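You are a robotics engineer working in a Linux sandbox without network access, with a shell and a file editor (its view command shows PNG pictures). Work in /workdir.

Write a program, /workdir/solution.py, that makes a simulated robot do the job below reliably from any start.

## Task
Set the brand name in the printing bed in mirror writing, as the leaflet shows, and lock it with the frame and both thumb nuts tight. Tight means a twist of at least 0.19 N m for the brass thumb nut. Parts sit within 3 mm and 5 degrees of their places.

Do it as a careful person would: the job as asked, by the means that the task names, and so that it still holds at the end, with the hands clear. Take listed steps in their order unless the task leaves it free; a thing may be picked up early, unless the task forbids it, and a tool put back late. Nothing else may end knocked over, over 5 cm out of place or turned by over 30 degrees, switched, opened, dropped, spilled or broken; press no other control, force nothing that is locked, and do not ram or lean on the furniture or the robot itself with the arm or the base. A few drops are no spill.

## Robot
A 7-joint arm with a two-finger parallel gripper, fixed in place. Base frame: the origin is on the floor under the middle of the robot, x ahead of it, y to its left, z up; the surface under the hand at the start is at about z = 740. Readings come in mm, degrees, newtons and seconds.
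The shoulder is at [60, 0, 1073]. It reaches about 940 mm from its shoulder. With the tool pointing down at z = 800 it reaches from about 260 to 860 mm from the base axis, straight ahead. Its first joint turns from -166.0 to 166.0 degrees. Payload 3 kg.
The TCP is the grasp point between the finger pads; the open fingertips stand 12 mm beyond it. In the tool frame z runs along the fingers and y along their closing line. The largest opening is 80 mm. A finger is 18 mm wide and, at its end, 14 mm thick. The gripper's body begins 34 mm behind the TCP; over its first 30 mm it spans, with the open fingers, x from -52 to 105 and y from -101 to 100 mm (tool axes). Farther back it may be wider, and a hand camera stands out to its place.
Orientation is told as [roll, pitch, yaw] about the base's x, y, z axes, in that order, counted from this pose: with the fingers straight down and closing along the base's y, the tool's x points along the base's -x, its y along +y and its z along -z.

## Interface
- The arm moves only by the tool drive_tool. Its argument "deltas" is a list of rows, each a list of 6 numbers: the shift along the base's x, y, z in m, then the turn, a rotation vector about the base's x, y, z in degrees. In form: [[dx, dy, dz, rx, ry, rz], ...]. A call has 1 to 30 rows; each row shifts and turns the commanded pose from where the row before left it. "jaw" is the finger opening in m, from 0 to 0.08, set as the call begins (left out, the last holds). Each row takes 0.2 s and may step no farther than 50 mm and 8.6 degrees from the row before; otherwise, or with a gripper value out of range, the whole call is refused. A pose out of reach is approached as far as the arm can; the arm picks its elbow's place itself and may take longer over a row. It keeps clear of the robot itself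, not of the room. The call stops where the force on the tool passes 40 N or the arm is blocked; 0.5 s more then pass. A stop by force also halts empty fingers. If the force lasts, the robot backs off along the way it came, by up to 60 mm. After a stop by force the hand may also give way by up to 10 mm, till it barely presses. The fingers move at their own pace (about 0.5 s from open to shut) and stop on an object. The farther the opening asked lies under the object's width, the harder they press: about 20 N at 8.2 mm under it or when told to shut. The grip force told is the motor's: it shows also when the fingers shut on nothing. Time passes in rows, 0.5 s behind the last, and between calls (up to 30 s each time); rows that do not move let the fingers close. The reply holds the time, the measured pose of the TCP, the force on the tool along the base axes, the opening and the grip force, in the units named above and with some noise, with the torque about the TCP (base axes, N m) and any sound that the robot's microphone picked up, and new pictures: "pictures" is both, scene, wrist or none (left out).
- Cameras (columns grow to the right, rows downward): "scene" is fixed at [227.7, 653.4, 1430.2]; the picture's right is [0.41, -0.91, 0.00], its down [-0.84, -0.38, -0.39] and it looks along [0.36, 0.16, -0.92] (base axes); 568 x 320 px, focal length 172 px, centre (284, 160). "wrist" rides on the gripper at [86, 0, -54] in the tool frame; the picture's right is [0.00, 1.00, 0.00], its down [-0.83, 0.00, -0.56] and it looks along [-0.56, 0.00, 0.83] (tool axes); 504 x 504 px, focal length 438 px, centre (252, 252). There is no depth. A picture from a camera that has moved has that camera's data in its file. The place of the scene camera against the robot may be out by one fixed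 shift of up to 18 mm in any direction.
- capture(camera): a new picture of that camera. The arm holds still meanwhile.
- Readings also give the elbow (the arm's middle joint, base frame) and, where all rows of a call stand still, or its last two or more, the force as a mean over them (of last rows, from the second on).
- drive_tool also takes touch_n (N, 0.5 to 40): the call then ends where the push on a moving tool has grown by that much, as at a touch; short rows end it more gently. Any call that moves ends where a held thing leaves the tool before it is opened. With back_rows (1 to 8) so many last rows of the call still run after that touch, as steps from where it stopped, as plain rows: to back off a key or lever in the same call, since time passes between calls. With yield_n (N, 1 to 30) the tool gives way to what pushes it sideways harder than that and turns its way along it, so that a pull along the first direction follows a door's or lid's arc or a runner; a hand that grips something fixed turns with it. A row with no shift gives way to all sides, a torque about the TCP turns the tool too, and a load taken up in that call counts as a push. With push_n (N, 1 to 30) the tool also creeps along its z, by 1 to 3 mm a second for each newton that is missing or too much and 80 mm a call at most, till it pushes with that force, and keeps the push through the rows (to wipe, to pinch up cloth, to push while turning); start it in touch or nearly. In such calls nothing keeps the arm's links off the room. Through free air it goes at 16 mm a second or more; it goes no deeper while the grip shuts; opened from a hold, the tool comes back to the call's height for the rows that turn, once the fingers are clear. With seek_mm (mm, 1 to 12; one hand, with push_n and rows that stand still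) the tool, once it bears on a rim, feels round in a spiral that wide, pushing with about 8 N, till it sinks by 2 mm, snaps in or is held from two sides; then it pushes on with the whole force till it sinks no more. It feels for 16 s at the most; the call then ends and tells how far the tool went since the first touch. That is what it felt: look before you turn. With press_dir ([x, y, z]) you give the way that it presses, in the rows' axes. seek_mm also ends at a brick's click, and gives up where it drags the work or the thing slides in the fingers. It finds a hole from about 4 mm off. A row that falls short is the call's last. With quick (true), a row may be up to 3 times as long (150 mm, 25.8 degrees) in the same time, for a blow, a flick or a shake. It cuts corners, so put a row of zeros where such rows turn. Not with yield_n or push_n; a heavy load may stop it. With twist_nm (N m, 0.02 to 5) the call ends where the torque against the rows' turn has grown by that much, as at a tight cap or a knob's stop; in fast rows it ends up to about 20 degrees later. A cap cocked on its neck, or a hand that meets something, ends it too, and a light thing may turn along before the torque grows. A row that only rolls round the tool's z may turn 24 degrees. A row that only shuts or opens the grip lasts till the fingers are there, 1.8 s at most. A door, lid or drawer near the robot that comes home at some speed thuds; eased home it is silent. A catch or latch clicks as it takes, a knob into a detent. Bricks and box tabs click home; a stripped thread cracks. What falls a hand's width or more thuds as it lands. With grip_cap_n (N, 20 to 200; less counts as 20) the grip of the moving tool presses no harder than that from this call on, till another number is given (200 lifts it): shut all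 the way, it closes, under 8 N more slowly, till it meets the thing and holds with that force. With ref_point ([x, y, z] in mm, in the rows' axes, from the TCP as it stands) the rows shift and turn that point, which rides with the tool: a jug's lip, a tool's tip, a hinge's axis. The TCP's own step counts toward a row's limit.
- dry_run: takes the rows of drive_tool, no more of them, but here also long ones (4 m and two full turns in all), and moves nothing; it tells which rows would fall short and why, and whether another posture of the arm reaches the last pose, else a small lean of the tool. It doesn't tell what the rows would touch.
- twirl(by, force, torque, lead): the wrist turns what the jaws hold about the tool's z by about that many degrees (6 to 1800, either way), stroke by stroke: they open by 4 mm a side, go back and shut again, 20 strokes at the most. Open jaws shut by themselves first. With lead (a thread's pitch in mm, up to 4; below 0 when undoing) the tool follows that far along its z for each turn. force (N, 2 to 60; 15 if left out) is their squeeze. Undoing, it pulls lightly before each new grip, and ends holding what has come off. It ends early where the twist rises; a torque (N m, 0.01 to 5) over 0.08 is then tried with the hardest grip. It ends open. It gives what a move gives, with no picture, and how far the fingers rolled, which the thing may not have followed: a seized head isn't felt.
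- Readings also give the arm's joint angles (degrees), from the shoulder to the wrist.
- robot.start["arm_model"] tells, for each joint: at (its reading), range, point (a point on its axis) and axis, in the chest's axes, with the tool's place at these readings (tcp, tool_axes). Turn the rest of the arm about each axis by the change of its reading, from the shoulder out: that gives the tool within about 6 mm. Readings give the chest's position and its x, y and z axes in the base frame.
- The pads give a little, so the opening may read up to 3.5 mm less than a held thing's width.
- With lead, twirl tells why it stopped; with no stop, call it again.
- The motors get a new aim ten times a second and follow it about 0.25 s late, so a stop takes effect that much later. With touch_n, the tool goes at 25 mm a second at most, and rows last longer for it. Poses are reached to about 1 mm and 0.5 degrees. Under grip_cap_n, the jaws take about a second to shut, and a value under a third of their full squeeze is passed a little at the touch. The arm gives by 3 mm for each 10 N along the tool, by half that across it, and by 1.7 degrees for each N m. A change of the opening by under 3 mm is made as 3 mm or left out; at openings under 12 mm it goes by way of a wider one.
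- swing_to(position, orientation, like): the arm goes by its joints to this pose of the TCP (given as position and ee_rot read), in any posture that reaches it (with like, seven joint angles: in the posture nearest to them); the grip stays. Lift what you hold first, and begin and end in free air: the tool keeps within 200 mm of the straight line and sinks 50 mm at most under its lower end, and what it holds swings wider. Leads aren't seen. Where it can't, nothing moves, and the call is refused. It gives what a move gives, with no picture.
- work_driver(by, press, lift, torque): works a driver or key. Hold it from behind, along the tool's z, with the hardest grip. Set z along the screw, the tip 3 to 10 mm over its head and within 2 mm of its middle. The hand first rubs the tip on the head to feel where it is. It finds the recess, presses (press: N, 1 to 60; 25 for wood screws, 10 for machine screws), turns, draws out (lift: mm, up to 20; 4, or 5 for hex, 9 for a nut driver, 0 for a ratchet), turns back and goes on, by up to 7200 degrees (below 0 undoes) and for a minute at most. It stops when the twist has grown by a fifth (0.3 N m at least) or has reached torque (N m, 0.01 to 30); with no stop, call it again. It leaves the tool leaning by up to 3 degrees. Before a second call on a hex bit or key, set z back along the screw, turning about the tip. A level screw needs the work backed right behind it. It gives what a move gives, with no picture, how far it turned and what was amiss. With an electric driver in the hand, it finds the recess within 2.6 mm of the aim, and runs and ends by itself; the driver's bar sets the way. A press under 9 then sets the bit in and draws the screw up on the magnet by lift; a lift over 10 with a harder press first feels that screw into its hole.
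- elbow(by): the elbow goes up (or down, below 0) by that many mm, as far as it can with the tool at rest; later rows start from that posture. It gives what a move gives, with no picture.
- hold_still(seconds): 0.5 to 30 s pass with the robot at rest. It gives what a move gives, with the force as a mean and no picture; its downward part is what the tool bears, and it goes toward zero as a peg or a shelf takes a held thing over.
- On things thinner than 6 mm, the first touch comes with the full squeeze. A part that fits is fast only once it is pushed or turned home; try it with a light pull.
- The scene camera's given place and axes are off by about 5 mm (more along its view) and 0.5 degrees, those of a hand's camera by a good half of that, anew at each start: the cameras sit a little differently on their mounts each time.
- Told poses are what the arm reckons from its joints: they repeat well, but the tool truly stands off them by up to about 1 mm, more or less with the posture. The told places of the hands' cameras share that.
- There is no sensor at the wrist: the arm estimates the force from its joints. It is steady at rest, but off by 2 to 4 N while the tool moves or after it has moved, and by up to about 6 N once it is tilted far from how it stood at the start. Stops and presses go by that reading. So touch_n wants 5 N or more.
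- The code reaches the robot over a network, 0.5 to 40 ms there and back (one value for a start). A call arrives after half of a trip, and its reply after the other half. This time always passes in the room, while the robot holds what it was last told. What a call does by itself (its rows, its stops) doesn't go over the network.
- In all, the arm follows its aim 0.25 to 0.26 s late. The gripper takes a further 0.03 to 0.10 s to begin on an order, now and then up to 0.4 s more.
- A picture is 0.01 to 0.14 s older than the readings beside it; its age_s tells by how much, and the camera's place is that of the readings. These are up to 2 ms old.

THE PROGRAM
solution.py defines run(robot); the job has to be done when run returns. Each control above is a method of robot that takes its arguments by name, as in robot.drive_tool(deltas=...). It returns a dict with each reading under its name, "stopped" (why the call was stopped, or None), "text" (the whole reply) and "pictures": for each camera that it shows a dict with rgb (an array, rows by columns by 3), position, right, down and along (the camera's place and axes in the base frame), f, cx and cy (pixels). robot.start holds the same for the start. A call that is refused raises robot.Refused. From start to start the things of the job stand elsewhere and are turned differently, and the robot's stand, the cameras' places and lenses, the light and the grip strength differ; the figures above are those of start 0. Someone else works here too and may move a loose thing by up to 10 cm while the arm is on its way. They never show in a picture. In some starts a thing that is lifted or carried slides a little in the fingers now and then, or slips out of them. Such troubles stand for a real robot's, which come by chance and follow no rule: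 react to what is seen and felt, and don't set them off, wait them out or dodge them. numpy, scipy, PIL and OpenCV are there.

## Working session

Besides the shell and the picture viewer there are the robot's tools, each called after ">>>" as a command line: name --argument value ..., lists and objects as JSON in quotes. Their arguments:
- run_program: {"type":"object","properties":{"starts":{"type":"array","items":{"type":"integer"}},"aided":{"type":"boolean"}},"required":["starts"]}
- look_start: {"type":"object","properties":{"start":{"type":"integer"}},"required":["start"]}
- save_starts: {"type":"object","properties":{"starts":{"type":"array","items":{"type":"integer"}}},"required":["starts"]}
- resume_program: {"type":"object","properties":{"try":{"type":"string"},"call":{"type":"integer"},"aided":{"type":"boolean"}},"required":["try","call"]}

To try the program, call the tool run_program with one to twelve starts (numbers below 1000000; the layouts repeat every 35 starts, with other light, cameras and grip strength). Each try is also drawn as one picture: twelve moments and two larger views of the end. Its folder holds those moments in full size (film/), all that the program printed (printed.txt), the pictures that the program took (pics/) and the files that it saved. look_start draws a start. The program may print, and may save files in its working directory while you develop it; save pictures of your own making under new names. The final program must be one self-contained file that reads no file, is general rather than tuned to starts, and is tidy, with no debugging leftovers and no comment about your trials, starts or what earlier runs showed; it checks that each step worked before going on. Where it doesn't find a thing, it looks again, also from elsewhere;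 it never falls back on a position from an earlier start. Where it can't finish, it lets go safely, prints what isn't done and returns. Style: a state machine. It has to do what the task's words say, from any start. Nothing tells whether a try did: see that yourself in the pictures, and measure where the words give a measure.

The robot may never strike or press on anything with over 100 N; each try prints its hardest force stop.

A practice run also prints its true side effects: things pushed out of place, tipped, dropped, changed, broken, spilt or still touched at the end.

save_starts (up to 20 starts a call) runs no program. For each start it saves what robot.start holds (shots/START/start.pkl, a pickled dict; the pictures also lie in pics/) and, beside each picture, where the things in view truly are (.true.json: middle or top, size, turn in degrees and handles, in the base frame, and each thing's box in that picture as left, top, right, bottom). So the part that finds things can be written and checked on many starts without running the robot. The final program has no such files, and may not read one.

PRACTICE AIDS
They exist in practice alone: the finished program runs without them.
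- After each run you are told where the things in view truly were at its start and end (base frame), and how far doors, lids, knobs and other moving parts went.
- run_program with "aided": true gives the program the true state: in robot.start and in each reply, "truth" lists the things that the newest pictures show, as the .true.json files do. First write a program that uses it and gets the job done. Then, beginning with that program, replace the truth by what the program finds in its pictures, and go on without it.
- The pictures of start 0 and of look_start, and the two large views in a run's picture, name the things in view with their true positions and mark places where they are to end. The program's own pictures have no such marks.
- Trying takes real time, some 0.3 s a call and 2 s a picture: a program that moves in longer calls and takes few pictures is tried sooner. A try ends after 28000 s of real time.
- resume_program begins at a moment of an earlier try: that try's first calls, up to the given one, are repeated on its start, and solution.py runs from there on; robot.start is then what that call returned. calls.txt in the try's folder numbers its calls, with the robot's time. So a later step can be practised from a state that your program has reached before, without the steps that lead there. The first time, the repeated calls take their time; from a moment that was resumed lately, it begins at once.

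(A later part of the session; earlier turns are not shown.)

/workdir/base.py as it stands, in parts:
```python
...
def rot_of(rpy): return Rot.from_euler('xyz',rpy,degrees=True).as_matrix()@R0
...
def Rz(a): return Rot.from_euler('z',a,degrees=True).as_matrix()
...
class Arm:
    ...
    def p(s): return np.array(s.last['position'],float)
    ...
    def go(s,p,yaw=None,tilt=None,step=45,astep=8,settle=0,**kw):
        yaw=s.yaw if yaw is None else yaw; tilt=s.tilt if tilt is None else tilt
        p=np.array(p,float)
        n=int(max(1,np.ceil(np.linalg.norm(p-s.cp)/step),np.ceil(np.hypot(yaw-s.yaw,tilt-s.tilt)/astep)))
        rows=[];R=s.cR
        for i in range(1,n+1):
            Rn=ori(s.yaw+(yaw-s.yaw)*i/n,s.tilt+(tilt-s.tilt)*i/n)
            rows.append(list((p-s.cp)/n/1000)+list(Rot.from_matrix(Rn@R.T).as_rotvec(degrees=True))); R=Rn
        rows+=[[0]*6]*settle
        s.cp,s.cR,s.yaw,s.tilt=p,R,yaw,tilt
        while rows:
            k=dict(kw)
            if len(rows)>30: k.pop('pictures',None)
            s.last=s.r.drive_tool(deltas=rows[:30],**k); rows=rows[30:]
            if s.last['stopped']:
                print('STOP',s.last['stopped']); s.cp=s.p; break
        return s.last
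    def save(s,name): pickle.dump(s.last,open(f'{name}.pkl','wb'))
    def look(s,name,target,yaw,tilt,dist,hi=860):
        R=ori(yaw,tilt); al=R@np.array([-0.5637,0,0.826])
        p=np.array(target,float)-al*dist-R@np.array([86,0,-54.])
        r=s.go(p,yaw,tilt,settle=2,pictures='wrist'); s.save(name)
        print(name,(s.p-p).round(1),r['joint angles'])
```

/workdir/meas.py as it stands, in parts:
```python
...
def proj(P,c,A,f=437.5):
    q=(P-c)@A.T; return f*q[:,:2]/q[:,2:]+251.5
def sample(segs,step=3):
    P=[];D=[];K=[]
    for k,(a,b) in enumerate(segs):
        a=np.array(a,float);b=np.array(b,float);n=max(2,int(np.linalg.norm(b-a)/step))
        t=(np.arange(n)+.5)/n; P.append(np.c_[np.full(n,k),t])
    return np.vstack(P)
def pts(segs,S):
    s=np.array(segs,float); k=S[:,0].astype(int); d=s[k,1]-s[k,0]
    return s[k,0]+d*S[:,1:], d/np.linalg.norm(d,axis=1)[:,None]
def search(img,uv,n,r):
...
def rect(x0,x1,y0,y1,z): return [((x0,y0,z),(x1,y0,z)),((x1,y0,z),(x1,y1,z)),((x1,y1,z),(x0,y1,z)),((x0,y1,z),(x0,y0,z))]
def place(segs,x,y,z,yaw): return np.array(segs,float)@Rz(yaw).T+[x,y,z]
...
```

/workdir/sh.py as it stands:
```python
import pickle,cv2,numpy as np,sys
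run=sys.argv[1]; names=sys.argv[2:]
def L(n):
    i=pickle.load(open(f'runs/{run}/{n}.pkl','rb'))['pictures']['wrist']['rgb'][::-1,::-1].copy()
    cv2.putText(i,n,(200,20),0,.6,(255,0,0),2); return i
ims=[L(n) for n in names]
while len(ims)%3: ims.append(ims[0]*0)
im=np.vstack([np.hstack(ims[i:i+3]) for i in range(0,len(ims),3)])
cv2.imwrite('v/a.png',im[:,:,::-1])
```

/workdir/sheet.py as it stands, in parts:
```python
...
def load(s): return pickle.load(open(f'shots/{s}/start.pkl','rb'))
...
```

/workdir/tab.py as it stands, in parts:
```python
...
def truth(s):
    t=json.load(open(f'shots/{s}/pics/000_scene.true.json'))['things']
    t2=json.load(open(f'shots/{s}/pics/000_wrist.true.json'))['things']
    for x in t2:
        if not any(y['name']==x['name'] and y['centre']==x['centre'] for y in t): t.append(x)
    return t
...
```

>>> run_program --starts '[11]' --aided true

```text
start 11: the program ran to its end; ended at 130 s after 60 calls; force stops 0; side effects: none; picture: runs/007_start11/film.png
truly, at the start (base frame, mm): letter m block middle [270.0, 395.0, 756.0], turned 151.0 degrees; letter a block middle [184.0, 545.0, 756.0], turned -120.0 degrees; letter r block middle [377.0, 276.0, 756.0], turned -115.0 degrees; letter l block middle [604.0, 373.0, 756.0], turned 142.0 degrees; letter i block middle [662.0, 475.0, 756.0], turned -136.0 degrees; letter c block middle [168.0, 478.0, 756.0], turned 68.0 degrees; letter o block middle [494.0, 193.0, 756.0], turned 144.0 degrees; letter t block middle [97.0, 565.0, 756.0], turned 85.0 degrees; locking frame middle [456.0, 553.0, 756.0], turned -39.0 degrees; brass thumb nut middle [351.0, 372.0, 747.0], turned 99.0 degrees; brass thumb nut middle [685.0, 329.0, 747.0], turned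 -122.0 degrees; printing bed middle [394.0, 465.0, 759.0], turned -45.0 degrees; frame rest middle [456.0, 553.0, 747.0], turned -39.0 degrees
truly, at the end (base frame, mm): letter m block middle [269.0, 488.0, 756.0], turned 151.0 degrees; letter a block middle [184.0, 545.0, 756.0], turned -120.0 degrees; letter r block middle [377.0, 276.0, 756.0], turned -115.0 degrees; letter l block middle [604.0, 373.0, 756.0], turned 142.0 degrees; letter i block middle [662.0, 475.0, 756.0], turned -136.0 degrees; letter c block middle [168.0, 478.0, 756.0], turned 68.0 degrees; letter o block middle [494.0, 193.0, 756.0], turned 144.0 degrees; letter t block middle [97.0, 565.0, 756.0], turned 85.0 degrees; locking frame middle [456.0, 553.0, 756.0], turned -39.0 degrees; brass thumb nut middle [351.0, 372.0, 747.0], turned 99.0 degrees; pour cone middle [20.0, 713.0, 758.0], turned -135.0 degrees; corner post middle [83.0, 791.0, 775.0], turned -45.0 degrees; corner post middle [140.0, 847.0, 775.0], turned -45.0 degrees; printing bed middle [394.0, 465.0, 759.0], turned -45.0 degrees; corner post middle [83.0, 904.0, 775.0], turned -45.0 degrees; frame rest middle [456.0, 553.0, 747.0], turned -39.0 degrees
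, 79.4, 8.5, 26.5, 4.9, 99.2, 28.3]
frame4 [-30.   -5.9 -25.7] [55.6, 38.5, 10.2, 105.9, -6.5, 28.4, 34.0]
frame5 [-29.7  -6.  -26. ] [34.1, 36.4, 12.1, 109.7, -3.1, 28.2, 11.5]
frame6 [-29.6  -6.3 -25.8] [18.5, 45.9, 30.1, 95.9, -20.1, 50.3, -69.5]
frame7 [-29.6  -6.2 -25.8] [36.3, 48.2, 31.7, 93.5, -21.0, 49.0, -50.7]
m0 [-29.6  -5.9 -25.3] [41.7, 28.2, 21.0, 121.8, -3.7, 59.4, 16.5]
m1 [-29.5  -5.4 -25.7] [39.3, 14.6, 22.6, 153.7, -3.2, 6.4, 13.4]
m2 [-29.6  -5.9 -25.3] [20.4, 17.7, 38.7, 150.4, -10.6, 15.7, -27.7]
m3 [-29.3  -6.  -25. ] [12.0, 21.4, 46.4, 146.2, -21.7, 26.3, -63.6]
a0 [-30.   -5.4 -25.1] [50.1, 45.7, 29.4, 95.6, -8.1, 69.0, 32.8]
a1 [-29.8  -5.1 -24.6] [53.6, 27.5, 22.9, 131.1, -22.3, 17.1, 44.8]
a2 [-29.7  -5.5 -25.2] [37.9, 32.9, 37.8, 127.8, -27.3, 25.6, 0.7]
a3 [-29.   -5.2 -24.8] [30.0, 39.3, 47.0, 122.7, -34.2, 38.1, -39.9]
r0 [-30.1  -4.9 -25.1] [17.4, 25.4, 28.5, 128.6, -17.7, 59.0, 6.8]
r1 [-29.5  -4.8 -24.8] [-1.0, 13.1, 39.1, 158.0, -3.6, 8.9, -13.8]
r2 [-29.8  -4.4 -24.7] [-14.1, 16.9, 49.7, 154.1, -16.3, 19.2, -49.4]
r3 [-29.9  -4.6 -25.2] [-18.6, 20.4, 54.4, 150.4, -29.5, 28.7, -82.4]
l0 [-29.8  -5.4 -25.2] [24.8, 63.2, 21.7, 57.9, -19.4, 90.6, 5.0]
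l1 [-29.6  -5.2 -24.8] [5.6, 39.9, 29.3, 110.6, -21.1, 31.3, 4.5]
l2 [-29.3  -5.3 -25.2] [-1.5, 45.5, 38.4, 104.9, -27.6, 43.1, -37.0]
l3 [-30.1  -5.6 -25.2] [-4.5, 50.4, 44.8, 100.1, -36.8, 54.1, -75.6]
i0 [-55.9 -42.3 -13.4] [34.2, 78.6, 22.0, 26.3, -25.5, 95.8, -15.6]
i1 [-55.3 -42.6 -12.7] [14.4, 44.0, 24.9, 101.6, -39.9, 26.5, 6.3]
i2 [-55.7 -42.5 -12.7] [-2.0, 52.8, 43.2, 99.2, -41.1, 33.0, -44.9]
i3 [-55.8 -43.  -12. ] [-7.3, 62.5, 54.1, 90.2, -40.6, 51.1, -94.0]
c0 [-55.7 -42.4 -12.3] [29.7, 34.5, 51.6, 125.9, -31.2, 56.2, 19.8]
c1 [-54.9 -42.  -12.4] [40.1, 16.4, 34.3, 147.7, -76.0, 14.1, 63.3]
c2 [-55.6 -42.5 -11.8] [27.0, 21.3, 41.3, 149.1, -70.6, 5.2, 7.1]
c3 [-55.3 -42.3 -11.9] [2.2, 38.8, 63.8, 147.4, -59.0, 22.1, -56.3]
o0 [-54.8 -42.9 -12.5] [-24.5, 26.1, 50.4, 135.0, -41.5, 52.4, -11.3]
o1 [-54.9 -43.1 -12.3] [-27.8, 16.2, 32.9, 154.3, -69.3, -0.9, 3.8]
o2 [-54.7 -43.1 -11.8] [-63.3, 35.1, 65.5, 152.8, -57.2, 19.3, -60.4]
o3 [-55.2 -43.2 -12.7] [-67.2, 49.2, 72.6, 146.3, -56.0, 42.8, -105.8]
t0 [-56.3 -44.3 -12.4] [46.6, 47.4, 50.9, 106.1, -38.6, 68.2, 15.6]
t1 [-55.8 -44.  -11.2] [43.8, 28.9, 42.1, 134.3, -72.1, 21.8, 47.5]
t2 [-56.  -43.7 -11.7] [29.2, 38.0, 52.6, 134.7, -67.8, 19.5, -8.3]
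t3 [-56.4 -44.  -12.1] [18.1, 53.0, 65.0, 130.9, -59.8, 36.6, -64.7]
```

```bash
cd /workdir; head -17 runs/007_start11/printed.txt
python3 sh.py 007_start11 frame0 frame2 frame3 frame4 frame5 frame6; cp v/a.png v/b.png; python3 sh.py 007_start11 m0 a0 r0 l0 i0 c0 o0 t0 t2
```

```text
bed0 [ 0.9 -0.5 -0.3] [54.5, 9.0, -3.1, 120.1, 26.3, 51.4, 80.0]
bed1 [ 0.2 -0.4 -0.3] [50.1, 16.9, 3.8, 105.0, 2.0, 77.9, 8.3]
bed2 [ 0.4 -0.5 -0. ] [49.3, 11.1, 8.6, 115.9, -24.6, 60.1, -63.3]
bed3 [ 0.5 -0.9 -0.1] [51.7, 48.2, 0.7, 76.4, 3.7, 89.3, 6.3]
bed4 [ 0.1 -0.7 -0.9] [45.0, 48.0, -2.1, 78.4, 0.6, 87.7, -2.0]
bed5 [ 0.4 -0.2  0.2] [45.0, 22.5, -1.8, 126.0, 0.9, 31.6, -2.1]
bed6 [ 0.5 -0.2 -0. ] [28.3, 24.5, 13.6, 123.6, -10.7, 33.1, -85.1]
bed7 [ 0.2 -0.3  0.1] [37.2, 25.5, 15.8, 122.4, -12.5, 33.8, -72.8]
bed8 [ 0.3 -0.6 -0.4] [47.9, 28.9, 16.0, 116.6, -13.2, 36.4, -62.0]
bed9 [-0.3 -0.6 -0.9] [65.8, 26.9, -0.7, 118.6, 0.4, 34.4, 19.9]
bed10 [ 0.5 -0.7 -0.3] [58.7, 54.2, 2.9, 67.4, 6.5, 91.4, 14.6]
bed11 [ 0.9  0.3 -0.7] [77.8, 29.0, -12.3, 115.9, 10.5, 36.1, 83.4]
frame0 [-29.8  -5.7 -25.8] [52.6, 64.5, -0.3, 29.7, 10.0, 112.4, 21.0]
frame1 [-30.2  -5.7 -26.4] [53.0, 66.8, -0.4, 44.5, 9.5, 95.5, 18.5]
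frame2 [-29.6  -6.1 -25.7] [45.6, 73.4, -2.1, 36.5, 7.3, 97.9, 10.9]
frame3 [-31.3  -7.6 -25.9] [58.2, 79.4, 8.5, 26.5, 4.9, 99.2, 28.3]
frame4 [-30.   -5.9 -25.7] [55.6, 38.5, 10.2, 105.9, -6.5, 28.4, 34.0]
```

View /workdir/v/a.png

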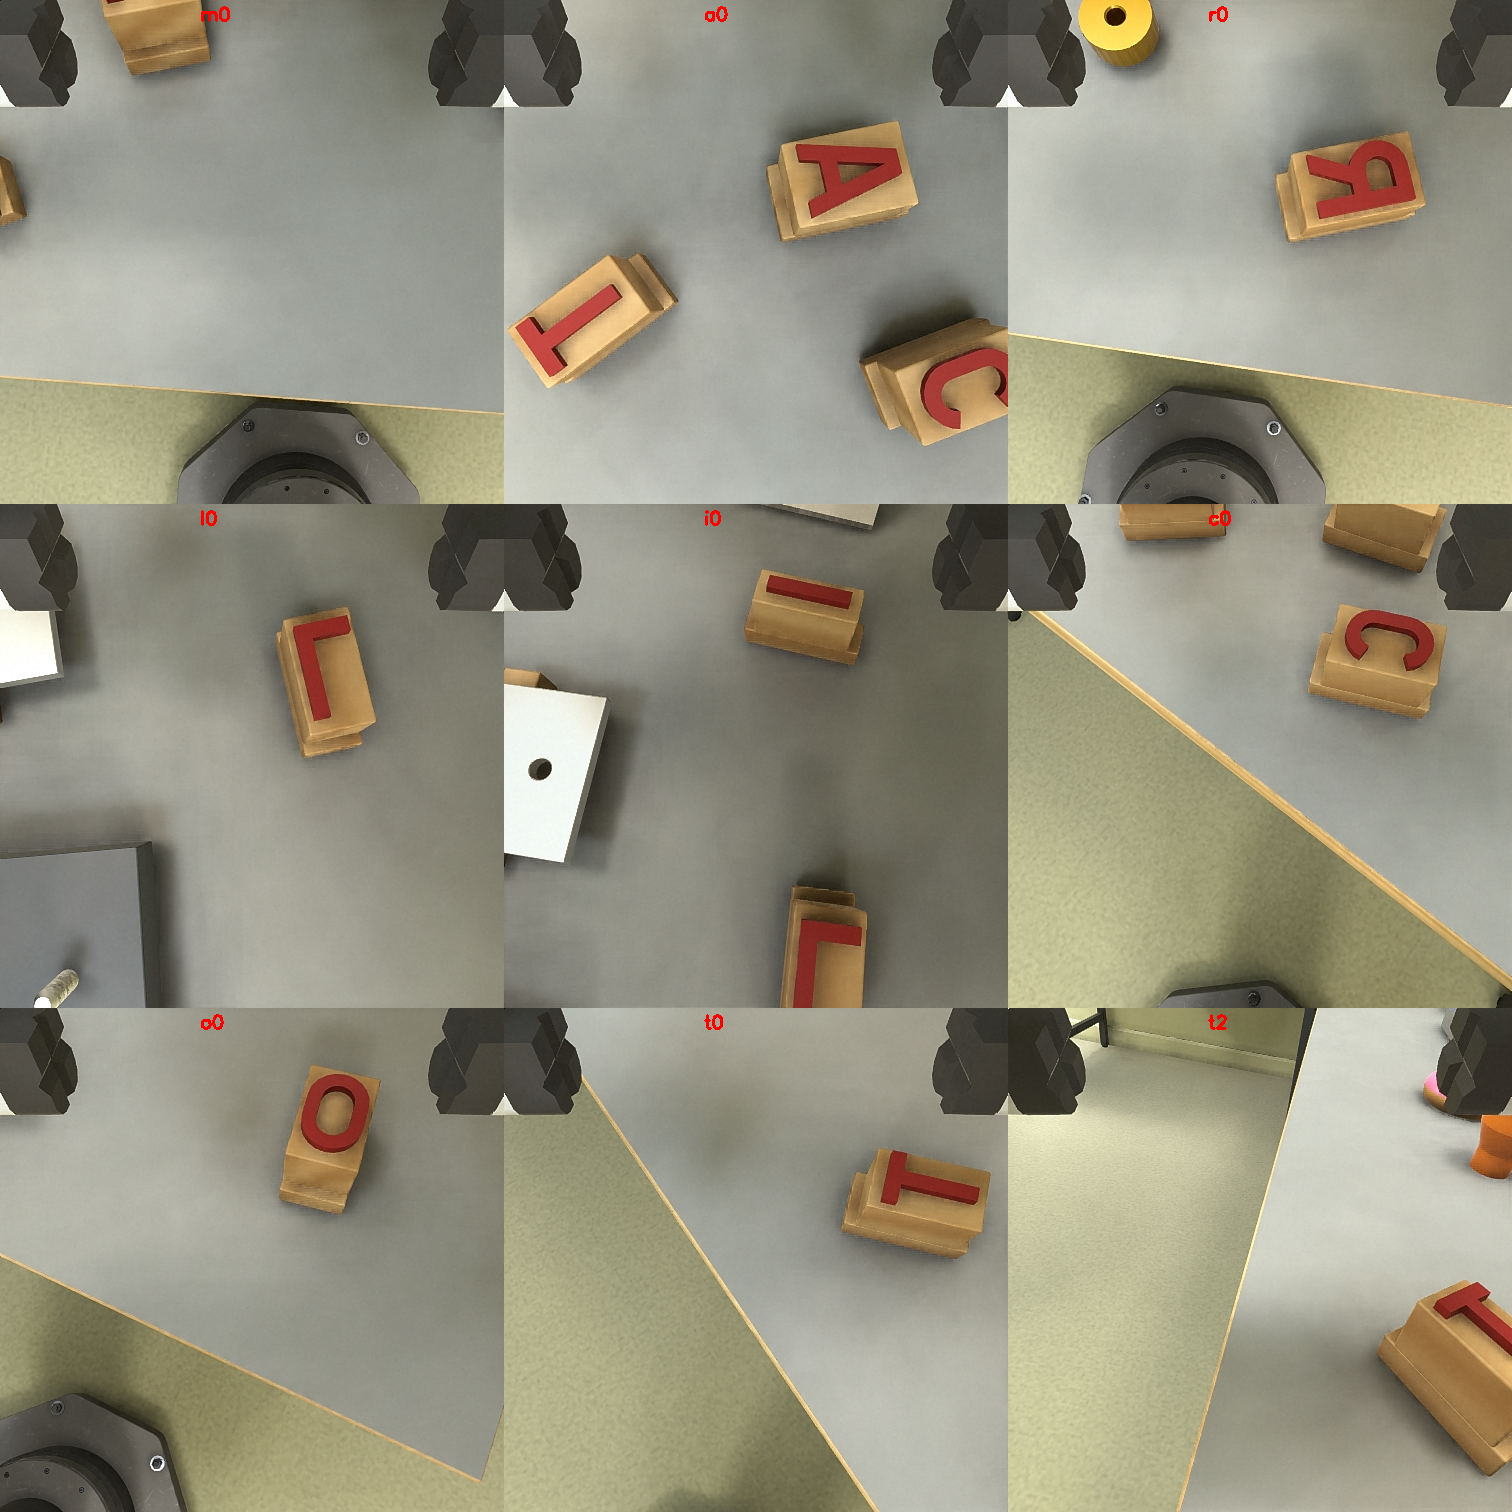

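View /workdir/v/b.png

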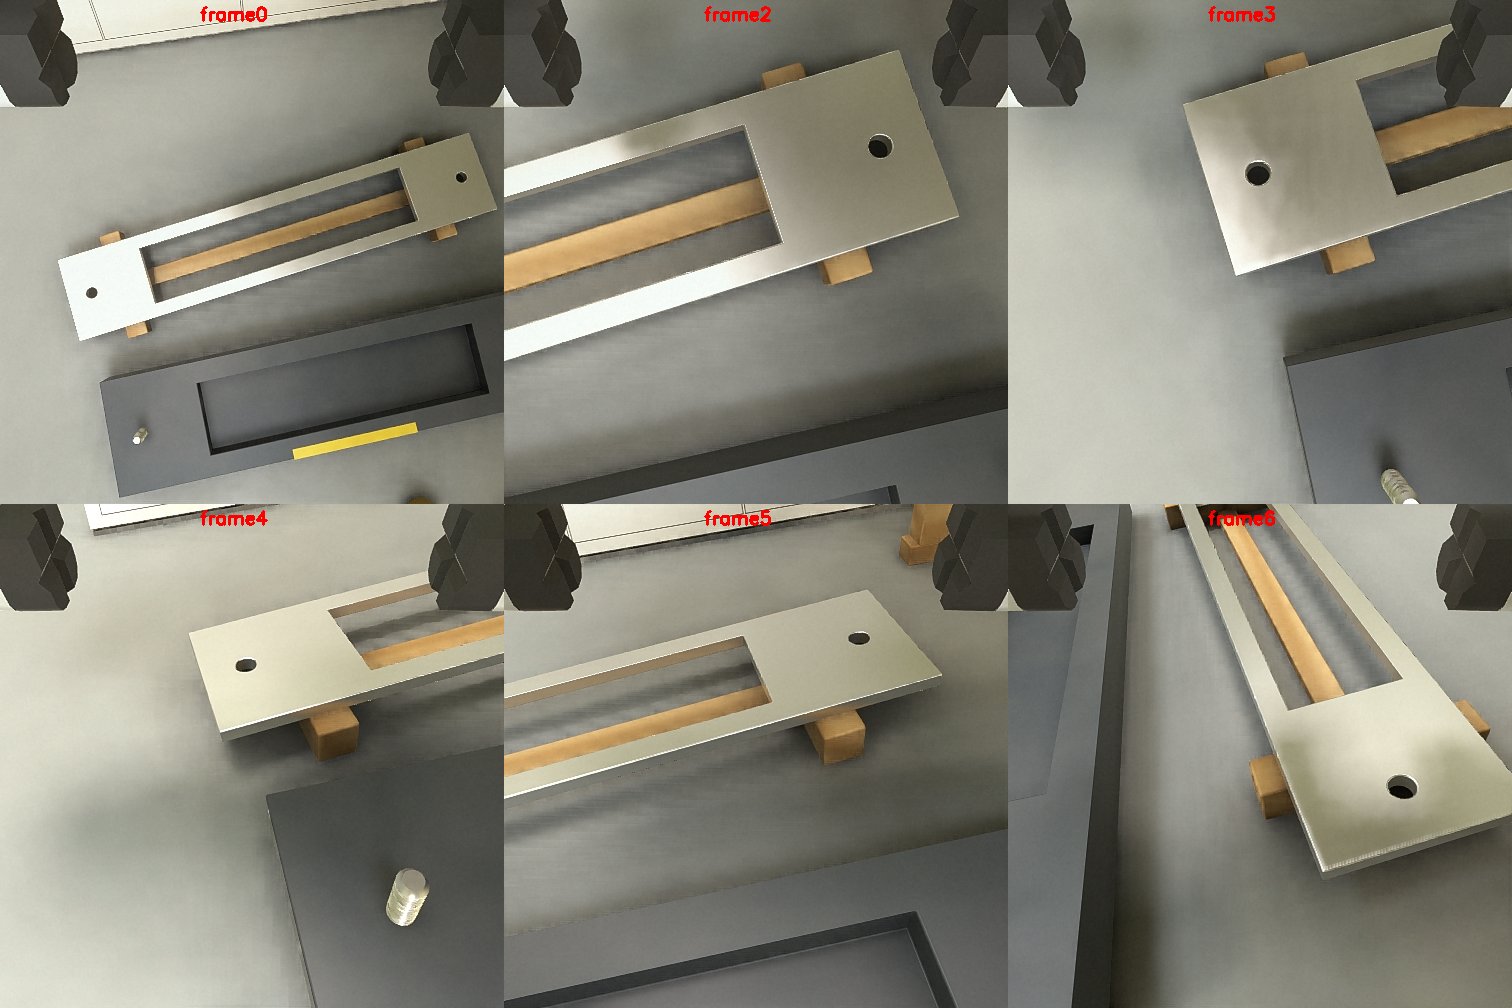

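```bash
cd /workdir; cat > meas2.py <<'E'
from meas import *
M0=np.array([86.3,0,-54.3]); th=np.radians(34.2)
A0=np.array([[0,1,0],[-np.cos(th),0,-np.sin(th)],[-np.sin(th),0,np.cos(th)]])
def LD(run,n): return pickle.load(open(f'runs/{run}/{n}.pkl','rb'))
def camof(r,mt,e=np.zeros(6)):
    R=rot_of(r['ee_rot']); A=Rot.from_rotvec(mt[3:6],degrees=True).as_matrix()@A0
    return np.array(r['position'])+R@(M0+mt[:3])+e[:3], A@R.T@Rot.from_rotvec(e[3:],degrees=True).as_matrix().T, 437.5*(1+mt[6]/100)
def fit2(ws,model,x0,sig,mt,msig,vis=None,rs=(16,12,8,5,3,2,2),csig=(.4,.05),draw=None,step=2,free_from=4):
    imgs=[gaussian_filter(w['pictures']['wrist']['rgb'].astype(float),(.6,.6,0)) for w in ws]
    n=len(x0); x=np.r_[x0,mt,np.zeros(6*len(ws))]; xx0=x.copy(); sg=np.r_[sig,msig,([csig[0]]*3+[csig[1]]*3)*len(ws)]
    S=sample(model(x0),step)
    cm=lambda x,i: camof(ws[i],x[n:n+7],x[n+7+6*i:n+13+6*i])
    for it,r in enumerate(rs):
        obs=[]
        P,D=pts(model(x[:n]),S)
        for i in range(len(ws)):
            c,A,f=cm(x,i); uv=proj(P,c,A,f); d=proj(P+D*.1,c,A,f)-uv; d/=np.linalg.norm(d,axis=1)[:,None]+1e-9; nn=np.c_[-d[:,1],d[:,0]]
            m=(uv>8).all(1)&(uv<495).all(1)&~((uv[:,1]>372)&((uv[:,0]<110)|(uv[:,0]>404)))
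            if vis: m&=vis(x[:n],S[:,0].astype(int),P,c)
            o,ok=search(imgs[i],uv,nn,r); m&=ok
            obs.append((m,uv+nn*o[:,None],nn))
        k=len(x) if it>=free_from else n+7
        def res(y):
            z=np.r_[y,x[k:]]
            P,_=pts(model(z[:n]),S)
            return np.concatenate([((proj(P[m],*cm(z,i))-u[m])*nn[m]).sum(1) for i,(m,u,nn) in enumerate(obs)]+[(z-xx0)/sg*1.5])
        sol=least_squares(res,x[:k],loss='soft_l1',f_scale=max(.3,r/8),x_scale=sg[:k],max_nfev=15); x[:k]=sol.x
    rr=res(x[:k])[:-len(x)]; print('n',len(rr),'med',np.median(abs(rr)).round(3))
    if draw:
        out=[]
        for i,w in enumerate(ws):
            im=w['pictures']['wrist']['rgb'].copy()
            for u in proj(pts(model(x[:n]),S)[0][obs[i][0]],*cm(x,i)): cv2.circle(im,tuple(int(v) for v in np.round(u)),0,(0,255,255),-1)
            out.append(im)
        cv2.imwrite(draw,np.hstack(out[:3])[:,:,::-1])
    return x[:n],x[n:n+7],x[n+7:].reshape(-1,6)
np.set_printoptions(suppress=True,linewidth=150)
if __name__=='__main__':
    ws=[LD('007_start11',f'bed{k}') for k in range(12)]
    def model(p):
        x,y,z,yaw,h,pl,pw,d,sl,sw,px,py,hl,hw=p
        s=rect(-hl,hl,-hw,hw,h)+rect(-hl,hl,-hw,hw,0)+rect(px-pl,px+pl,py-pw,py+pw,h)+rect(px-pl,px+pl,py-pw,py+pw,h-d)+rect(-sl,sl,-hw,sw,h)[1:]
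        return place(s,x,y,z,yaw)
    def vis(p,k,P,c):
        cl=(c-[p[0],p[1],p[2]])@Rz(p[3]); out=np.array([cl[1]<-36-30,cl[0]>152+30,cl[1]>36+30,cl[0]<-152-30])
        inn=np.array([cl[1]>-22+40,cl[0]<91-40,cl[1]<22-40,cl[0]>-91+40])
        v=np.r_[np.ones(4,bool),out,inn|~np.array([cl[1]>-22,cl[0]<91,cl[1]<22,cl[0]>-91]),inn,True,True,True]
        return v[k]
    x0=[394,465,740,-45,19,91,22.7,9.5,40,-30,0,0,152,36]
    x,mt,e=fit2(ws,model,x0,[3,3,3,1]+[.001]*10,np.zeros(7),[5,5,5,1,1,1,3],vis,rs=(20,16,12,8,5),free_from=9)
    print(x.round(2),mt.round(2))
    x,mt,e=fit2(ws,model,x,[3,3,3,1,3,3,3,3,3,3,1,1,.001,1],mt,[5,5,5,1,1,1,3],vis,rs=(4,3,2,2),free_from=0)
    print(dict(zip('x y z yaw h pl pw d sl sw px py hl hw'.split(),x.round(2).tolist())));print(mt.round(2));print(e.round(2))
    pickle.dump((x,mt,e),open('cal11.pkl','wb'))
E
time python3 meas2.py
```

```text
n 4469 med 0.367
[394.42 465.53 743.11 -44.93  19.    91.    22.7    9.5   40.   -30.    -0.    -0.   152.    36.  ] [-2.32  0.33  5.94 -0.19  0.07  0.2   0.11]
n 4281 med 0.146
{'x': 394.48, 'y': 465.5, 'z': 742.88, 'yaw': -44.96, 'h': 19.47, 'pl': 91.22, 'pw': 22.78, 'd': 10.08, 'sl': 40.06, 'sw': -29.99, 'px': 0.1, 'py': -0.15, 'hl': 152.0, 'hw': 36.0}
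[-2.48  0.04  6.07 -0.19  0.01  0.15 -0.09]
[[ 0.1   0.03 -0.21  0.   -0.09 -0.1 ]
 [ 0.07 -0.08  0.29 -0.03 -0.03  0.05]
 [ 0.37  0.04 -0.02  0.   -0.01 -0.01]
 [ 0.25 -0.33  0.01 -0.01 -0.01  0.01]
 [ 0.24 -0.42  0.08 -0.01 -0.01 -0.12]
 [-0.11  0.01  0.1  -0.02  0.02  0.  ]
 [-0.26 -0.06 -0.01 -0.06 -0.03  0.01]
 [-0.04 -0.04 -0.08  0.    0.    0.06]
 [-0.12  0.08  0.37  0.01  0.01  0.05]
 [-0.01  0.14 -0.    0.03  0.02 -0.  ]
 [-0.01  0.02 -0.09  0.    0.   -0.  ]
 [-0.47  0.18 -0.1  -0.   -0.12 -0.  ]]
real	0m5.466s
user	0m8.793s
sys	0m0.140s
```

```bash
cd /workdir; cat > meas3.py <<'E'
from meas2 import *
xb,mt,e=pickle.load(open('cal11.pkl','rb'))
TZ=xb[2]
TR=dict(a=(184,545,-120,26),r=(377,276,-115,23),l=(604,373,142,20),i=(662,475,-136,13),c=(168,478,68,22),o=(494,193,144,24),t=(97,565,85,21),m=(269,488,151,30))
def box_edges(x0,x1,y0,y1,z0,z1): 
    return rect(x0,x1,y0,y1,z1)+rect(x0,x1,y0,y1,z0)+[((x,y,z0),(x,y,z1)) for x,y in((x0,y0),(x1,y0),(x1,y1),(x0,y1))]
def occluded(P,c,boxes):
    o=np.zeros(len(P),bool); d=c-P
    for lo,hi in boxes:
        with np.errstate(all='ignore'):
            t0=(np.array(lo)+.05-P)/d; t1=(np.array(hi)-.05-P)/d
        tn=np.minimum(t0,t1).max(1); tf=np.maximum(t0,t1).min(1)
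        o|=(tn<tf)&(tf>0)
    return o
out={}
for ch,(x,y,yaw,w) in TR.items():
    ws=[LD('007_start11',f'{ch}{k}') for k in range(4)]
    def model(p):
        x,y,z,yaw,w,hf,hb,bl,fl=p
        return place(box_edges(-w/2,w/2,-fl,fl,0,hf)+box_edges(-w/2,w/2,-bl,bl,hf,hb),x,y,z,yaw)
    def vis(p,k,P,c):
        x,y,z,yaw,w,hf,hb,bl,fl=p
        T=lambda Q:(Q-[x,y,z])@Rz(yaw)
        return ~occluded(T(P),T(c),[((-w/2,-fl,0),(w/2,fl,hf)),((-w/2,-bl,0),(w/2,bl,hb))])&~np.isin(k,[1,3,17,19,4,5,6,7])
    x0=[x+.5,y+.5,TZ,yaw,w,10,30,18,22]
    try:
        p,_,_=fit2(ws,model,x0,[2,2,1,1]+[.001]*5,mt,[.001]*7,vis,rs=(8,6,4),step=1,free_from=9)
        p,_,e=fit2(ws,model,p,[2,2,.3,1,1,2,2,1,1],mt,[.001]*7,vis,rs=(4,3,3,2),step=1,free_from=0,draw=f'v/fit_{ch}.png')
        print(ch,p.round(2)); out[ch]=(p,e)
    except Exception as ex: print(ch,ex)
pickle.dump(out,open('blocks11.pkl','wb'))
# rectified tops
tiles=[]
for ch,(p,e) in out.items():
    g=np.mgrid[22:-22:-.1,-18:18:.1]; P=np.c_[g[1].ravel(),g[0].ravel(),np.full(g[0].size,32.)]@Rz(p[3]).T+p[:3]
    w=LD('007_start11',f'{ch}0'); uv=proj(P,*camof(w,mt,e[0])).reshape(*g[0].shape,2).astype('f4')
    im=cv2.remap(w['pictures']['wrist']['rgb'],uv[...,0],uv[...,1],cv2.INTER_CUBIC)
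    for v in range(30,360,50): im[:,v]=im[:,v]//2
    for v in range(20,440,50): im[v]=im[v]//2
    tiles.append(im)
cv2.imwrite('v/a.png',np.vstack([np.hstack(tiles[:4]),np.hstack(tiles[4:8])])[:,:,::-1])
E
time python3 meas3.py
```

```text
n 943 med 0.741
n 851 med 0.248
a [ 184.71  544.78  738.96 -120.04   25.83   10.52   29.89   17.87   21.89]
n 878 med 0.869
n 765 med 0.277
r [ 377.64  276.65  739.02 -115.68   22.45   10.44   29.97   17.89   21.9 ]
n 855 med 0.769
n 747 med 0.287
l [604.23 373.53 738.92 142.36  19.76  10.71  29.71  18.    21.85]
n 491 med 1.384
n 525 med 0.285
i [ 662.29  474.33  741.58 -135.11   12.23    8.98   29.26   17.67   21.78]
n 594 med 0.652
n 577 med 0.204
c [168.1  477.78 738.89  68.49  21.87  11.02  30.1   17.93  21.78]
n 760 med 0.835
n 712 med 0.229
o [494.43 192.87 739.46 143.69  24.28  10.58  29.7   17.84  21.88]
n 595 med 0.963
n 577 med 0.23
t [ 97.66 565.   738.6   85.36  20.94  10.76  30.02  17.93  21.93]
n 501 med 0.631
n 488 med 0.141
m [269.81 487.92 739.69 150.42  29.75  10.39  29.36  18.14  21.74]
real	0m5.854s
user	0m10.842s
sys	0m0.151s
```

View /workdir/v/a.png

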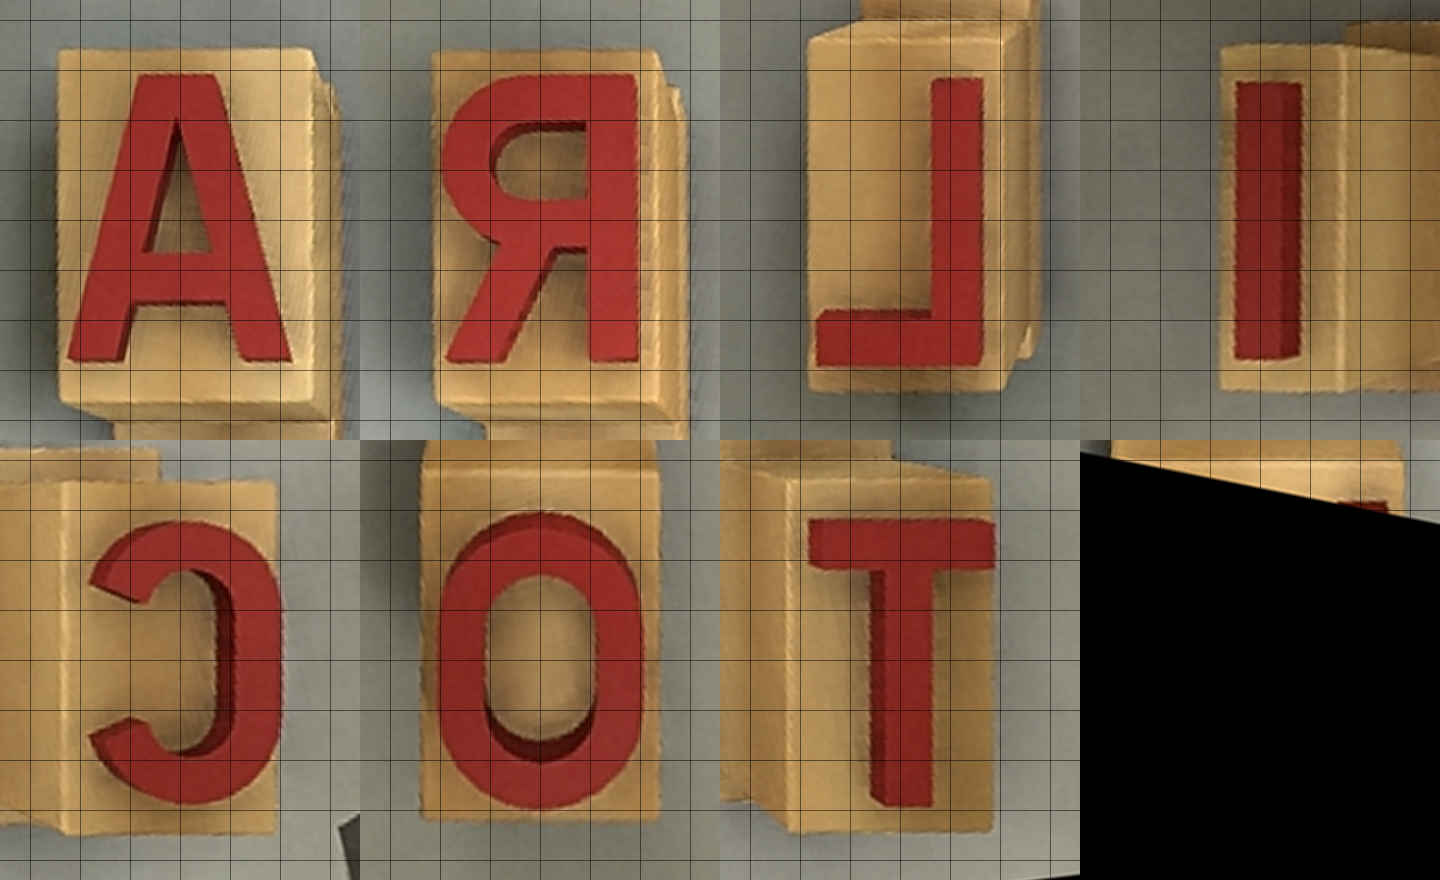

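```bash
cd /workdir; python3 - <<'E'
s=open('base.py').read()
s=s.replace("""        return s.last
    def save""","""        if np.linalg.norm(s.cp-s.p)>2.5: print('SHORT',s.cp-s.p); s.cp=s.p; s.cR=s.R
        return s.last
    def save""")
open('base.py','w').write(s)
E
cat base.py > solution.py; cat >> solution.py <<'E'
def run(robot):
    a=Arm(robot)
    T={t['name']:t for t in robot.start['truth']}
    b=T['printing bed']; c=np.array([*b['centre'][:2],0]); B=Rz(b['yaw'])
    W=lambda x,y,z:c+B@np.array([x,y,z])
    a.go(W(0,0,880),b['yaw']+180,0,jaw=0.0)
    for name,x,y,z in [('table',-200,60,740),('top',-110,20,763),('floor',0,0,753),('stud',-130,0,778),('stud',130,0,778)]:
        a.go(W(x,y,820)); a.go(W(x,y,z+12+10),settle=2); f0=a.last['force']
        r=a.go(W(x,y,z+12-10),step=1,touch_n=5); print(name,'tip',r['position'][2]-12,f0,r['force'],r['stopped']); print(r['text'] if name=='table' else '')
        r=a.go(a.cp,settle=2); print('  zero rows',r['position'],r['force'])
        p0=a.p
        a.last=robot.drive_tool(deltas=[[0,0,.002,0,0,0]]*10); print('  up 20:',a.p-p0); a.cp=a.p
        a.go(W(x,y,820))
    a.go(a.cp,jaw=0.08)
    t=T['letter m block']; P=np.array(t['centre'])+[0,0,10]
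    a.look('m0',P,t['yaw']-90,30,165)
    a.look('m1',P,t['yaw']-90,0,150)
    a.look('m2',P,t['yaw']-45,0,150)
    a.look('m3',P,t['yaw'],0,150)
    a.look('side',W(140,0,750),b['yaw']+180,-25,170)
    a.look('side2',W(100,-30,750),b['yaw']+90,-25,170)
E
cat > meas4.py <<'E'
from meas2 import *
xb,mt,e=pickle.load(open('cal11.pkl','rb'))
def circ(x,y,z,r,n=12):
    a=np.linspace(0,2*np.pi,n+1); r=r/np.cos(np.pi/n)**.6; p=np.c_[x+r*np.cos(a),y+r*np.sin(a),np.full(n+1,z)]
    return [(p[i],p[i+1]) for i in range(n)]
ws=[LD('007_start11',f'frame{k}') for k in (2,3,5,0,1,4,6,7)]
def model(p):
    x,y,z,yaw,hl,hw,wl,ww,hx,hr=p
    return place(rect(-hl,hl,-hw,hw,0)+rect(-wl,wl,-ww,ww,0)+circ(hx,0,0,hr)+circ(-hx,0,0,hr),x,y,z,yaw)
x0=[456.5,553.5,758.5,-39,146,28,91,19,130,3.7]
p,_,_=fit2(ws,model,x0,[2,2,2,1]+[.001]*6,mt,[.001]*7,None,rs=(8,6,4),step=1,free_from=9)
p,_,e=fit2(ws,model,p,[2,2,2,1]+[2]*6,mt,[.001]*7,None,rs=(5,4,3,3,2),step=1,free_from=1,draw='v/a.png')
print(dict(zip('x,y,z,yaw,hl,hw,wl,ww,hx,hr'.split(','),p.round(2).tolist())))
ws=[LD('007_start11',f'bed{k}') for k in (4,5,6,8,9,10,11)]+[LD('007_start11','frame4')]
def model(p):
    sx,sz,r=p
    return place(circ(sx,0,sz,r)+circ(-sx,0,sz,r),xb[0],xb[1],0,xb[3])
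p,_,e=fit2(ws,model,[130,777.5,2.1],[2,2,1],mt,[.001]*7,None,rs=(5,4,3,3,2),step=.3,free_from=3,draw='v/b.png'); print(p)
E
python3 meas4.py
```

```text
n 4528 med 0.34
n 4411 med 0.128
{'x': 456.29, 'y': 553.59, 'z': 759.06, 'yaw': -39.36, 'hl': 146.01, 'hw': 27.95, 'wl': 92.2, 'ww': 19.32, 'hx': 130.17, 'hr': 3.68}
n 238 med 0.114
[130.00540835 778.53879575   2.01523363]
```

>>> run_program --starts '[8]' --aided true

```text
start 8: the program crashed; ended at 66 s after 35 calls; force stops 0; side effects: none; picture: runs/008_start8/film.png
truly, at the start (base frame, mm): letter m block middle [297.0, 488.0, 756.0], turned -151.0 degrees; letter a block middle [210.0, 502.0, 756.0], turned 138.0 degrees; letter r block middle [366.0, 430.0, 756.0], turned 67.0 degrees; letter l block middle [595.0, 411.0, 756.0], turned -108.0 degrees; letter i block middle [353.0, 350.0, 756.0], turned -140.0 degrees; letter c block middle [348.0, 829.0, 756.0], turned 21.0 degrees; letter o block middle [509.0, 340.0, 756.0], turned -38.0 degrees; letter t block middle [217.0, 730.0, 756.0], turned 119.0 degrees; locking frame middle [485.0, 583.0, 756.0], turned -42.0 degrees; brass thumb nut middle [147.0, 667.0, 747.0], turned -168.0 degrees; brass thumb nut middle [648.0, 450.0, 747.0], turned -47.0 degrees; printing bed middle [394.0, 536.0, 759.0], turned -45.0 degrees
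truly, at the end (base frame, mm): letter m block middle [297.0, 488.0, 756.0], turned -151.0 degrees; letter a block middle [210.0, 502.0, 756.0], turned 138.0 degrees; letter r block middle [366.0, 430.0, 756.0], turned 67.0 degrees; letter c block middle [348.0, 829.0, 756.0], turned 21.0 degrees; letter t block middle [217.0, 730.0, 756.0], turned 119.0 degrees; locking frame middle [485.0, 583.0, 756.0], turned -42.0 degrees; brass thumb nut middle [147.0, 667.0, 747.0], turned -168.0 degrees; printing bed middle [394.0, 536.0, 759.0], turned -45.0 degrees; leaflet middle [641.0, 734.0, 873.0], turned -45.0 degrees
: the force on the tool changed by as much as was asked; the commanded pose now lies on the row's line, as far along as the tool got

  zero rows [330.0, 627.9, 773.7] [-0.4, 0.3, 0.0]
  up 20: [ 0.  -0.1 19.5]
STOP stopped in row 15: the force on the tool changed by as much as was asked; the commanded pose now lies on the row's line, as far along as the tool got
floor tip 752.0 [-1.7, 1.5, -1.0] [-0.1, 0.9, -1.6] stopped in row 15: the force on the tool changed by as much as was asked; the commanded pose now lies on the row's line, as far along as the tool got

  zero rows [394.2, 536.1, 764.0] [-0.2, 0.7, -1.6]
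  up 20: [-0.2 -0.2 20. ]
STOP stopped in row 14: the force on the tool changed by as much as was asked; the commanded pose now lies on the row's line, as far along as the tool got
stud tip 777.8 [-0.4, 0.8, 0.3] [-0.2, -0.6, 0.7] stopped in row 14: the force on the tool changed by as much as was asked; the commanded pose now lies on the row's line, as far along as the tool got

  zero rows [302.1, 628.2, 789.8] [-0.2, -0.6, 0.7]
  up 20: [-0.1  0.  19.7]
STOP stopped in row 14: the force on the tool changed by as much as was asked; the commanded pose now lies on the row's line, as far along as the tool got
stud tip 777.8 [-0.9, 3.0, -0.8] [-0.7, 1.6, -1.4] stopped in row 14: the force on the tool changed by as much as was asked; the commanded pose now lies on the row's line, as far along as the tool got

  zero rows [486.1, 444.2, 789.8] [-0.7, 1.7, -1.5]
  up 20: [-0.2  0.  19.7]
SHORT [-66.70408119  22.9761745    7.17048048]
m0 [ 66.7 -23.   -7.2] [121.8, 44.8, -56.7, 126.5, 88.0, 29.3, 118.5]
Traceback (most recent call last):
  File "solution.py", line 55, in run
    a.look('m1',P,t['yaw']-90,0,150)
    ~~~~~~^^^^^^^^^^^^^^^^^^^^^^^^^^
  File "solution.py", line 37, in look
    r=s.go(p,yaw,tilt,settle=2,pictures='wrist'); s.save(name)
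  File "solution.py", line 28, in go
    s.last=s.r.drive_tool(deltas=rows[:30],**k); rows=rows[30:]
           ~~~~~~~~~~~~~~^^^^^^^^^^^^^^^^^^^^^^
Refused: row 1 steps farther than a row can; nothing moved
```

```bash
cd /workdir; head -24 runs/008_start8/printed.txt | cut -c1-200
```

```text
STOP stopped in row 13: the force on the tool changed by as much as was asked; the commanded pose now lies on the row's line, as far along as the tool got
table tip 739.8 [-1.8, 1.8, -0.5] [-1.7, -0.4, 0.1] stopped in row 13: the force on the tool changed by as much as was asked; the commanded pose now lies on the row's line, as far along as the tool go
t: 11.4
position: [295.5, 719.5, 751.8]
ee_rot: [-0.1, -0.1, 135.2]
force: [-1.7, -0.4, 0.1]
moment: [0.01, -0.19, 0.01]
grip_width: 0.0
grip_force: 16.1
joint angles: [71.5, 63.7, 0.5, 65.9, -0.5, 50.3, -63.1]
elbow: [160.8, 304.0, 1139.1]
joints allow a turn about the tool's z of: [200.0, -160.0]
chest position: [-0.2, -0.0, 1073.0]
chest axes: [[1.0, 0.0, 0.0], [0.0, 1.0, 0.0], [0.0, 0.0, 1.0]]
stopped in row 13: the force on the tool changed by as much as was asked; the commanded pose now lies on the row's line, as far along as the tool got
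  zero rows [295.5, 719.5, 751.8] [-1.6, -0.3, -0.1]
  up 20: [-0.1 -0.1 19.6]
STOP stopped in row 16: the force on the tool changed by as much as was asked; the commanded pose now lies on the row's line, as far along as the tool got
top tip 761.7 [-0.5, -0.9, -0.5] [-0.6, 0.0, 0.2] stopped in row 16: the force on the tool changed by as much as was asked; the commanded pose now lies on the row's line, as far along as the tool got

  zero rows [330.0, 627.9, 773.7] [-0.4, 0.3, 0.0]
  up 20: [ 0.  -0.1 19.5]
STOP stopped in row 15: the force on the tool changed by as much as was asked; the commanded pose now lies on the row's line, as far along as the tool got
floor tip 752.0 [-1.7, 1.5, -1.0] [-0.1, 0.9, -1.6] stopped in row 15: the force on the tool changed by as much as was asked; the commanded pose now lies on the row's line, as far along as the tool go
```

```bash
cd /workdir
python3 - <<'E'
from tab import *
seen=set()
for s in range(35):
    for t in truth(s):
        if t['name'] not in seen and 'letter' not in t['name']:
            seen.add(t['name']); print(s,t)
E
cat base.py > solution.py; cat >> solution.py <<'E'
def run(robot):
    a=Arm(robot)
    T={t['name']:t for t in robot.start['truth']}
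    b=T['printing bed']; c=np.array([*b['centre'][:2],0]); B=Rz(b['yaw'])
    W=lambda x,y,z:c+B@np.array([x,y,z])
    k=0
    for pos,yaw,tilt,d in [((0,0),10,20,330),((0,0),90,20,330),((0,0),180,20,330),((110,0),180,0,170),((-110,0),90,0,170)]:
        a.look(f'bed{k}',W(*pos,755),b['yaw']+yaw,tilt,d);k+=1
    for ch in 'mi':
        t=T[f'letter {ch} block']; P=np.array(t['centre'])+[0,0,10]
        az=np.degrees(np.arctan2(P[1],P[0]))
        y0=t['yaw']+90*np.round((az-t['yaw'])/90)
        a.go([*a.cp[:2],880],tilt=0)
        a.look(f'{ch}0',P,y0,34,165)
        a.look(f'{ch}1',P,y0,0,150)
        a.look(f'{ch}2',P,y0+45,0,150)
        a.look(f'{ch}3',P,y0+90,0,150)
        print(a.last['elbow']); a.last=robot.elbow(by=200); print(a.last['text'])
    a.go(W(0,-50,1080),b['yaw']+90,0)
    for k,x in enumerate((-200,0,200)):
        a.go(W(x,0,1100),b['yaw']+90,0,settle=2,pictures='wrist'); a.save(f'leaf{k}')
        a.go(W(x,0,1100),b['yaw']+90,-20,settle=2,pictures='wrist'); a.save(f'leafb{k}')
    a.go(W(0,-50,900),b['yaw']+90,0)
    for k,y in enumerate((90,135,180,225,270)):
        a.go(W(-100,0,850),b['yaw']+y,0,settle=2,pictures='scene'); a.save(f'hand{k}')
    a.go(W(0,0,900),b['yaw']+90,0)
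    a.last=robot.elbow(by=200); print(a.last['text'])
    print(robot.dry_run(deltas=[[0.5,0.5,0,0,0,0]])['text'])
E
```

```text
0 {'name': 'locking frame', 'centre': [255.0, 777.0, 742.0], 'size': [292.0, 56.0, 5.0], 'yaw': -47.0, 'tilt': 0, 'foot_top_z': [740.0, 745.0], 'box': [215, 192, 293, 232]}
0 {'name': 'brass thumb nut', 'centre': [227.0, 660.0, 747.0], 'size': [25.0, 25.0, 14.0], 'yaw': 20.0, 'tilt': 0, 'foot_top_z': [740.0, 754.0], 'box': [276, 228, 283, 236]}
0 {'name': 'printing bed', 'centre': [359.0, 501.0, 759.0], 'size': [304.0, 72.0, 38.0], 'yaw': -45.0, 'tilt': 0, 'foot_top_z': [740.0, 778.0], 'box': [292, 192, 375, 242]}
0 {'name': 'frame rest', 'centre': [440.0, 582.0, 747.0], 'size': [234.0, 72.0, 14.0], 'yaw': -45.0, 'tilt': 0, 'foot_top_z': [740.0, 754.0], 'box': [289, 170, 351, 207]}
2 {'name': 'pour cone', 'centre': [-16.0, 748.0, 758.0], 'size': [32.0, 32.0, 36.0], 'yaw': -135.0, 'tilt': 0, 'foot_top_z': [740.0, 776.0], 'box': [421, 283, 439, 297]}
4 {'name': 'leaflet', 'centre': [577.0, 758.0, 873.0], 'size': [420.0, 193.0, 265.0], 'yaw': -51.0, 'tilt': 0, 'foot_top_z': [740.0, 1005.0], 'box': [112, 59, 207, 122]}
7 {'name': 'corner post', 'centre': [518.0, 550.0, 775.0], 'size': [20.0, 20.0, 70.0], 'yaw': -90.0, 'tilt': 0, 'foot_top_z': [740.0, 810.0], 'box': [293, 258, 300, 276]}
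16 {'name': 'doughnut pattern', 'centre': [-83.0, 745.0, 749.0], 'size': [56.0, 56.0, 18.0], 'yaw': -135.0, 'tilt': 0, 'foot_top_z': [740.0, 758.0], 'box': [431, 187, 455, 208]}
```

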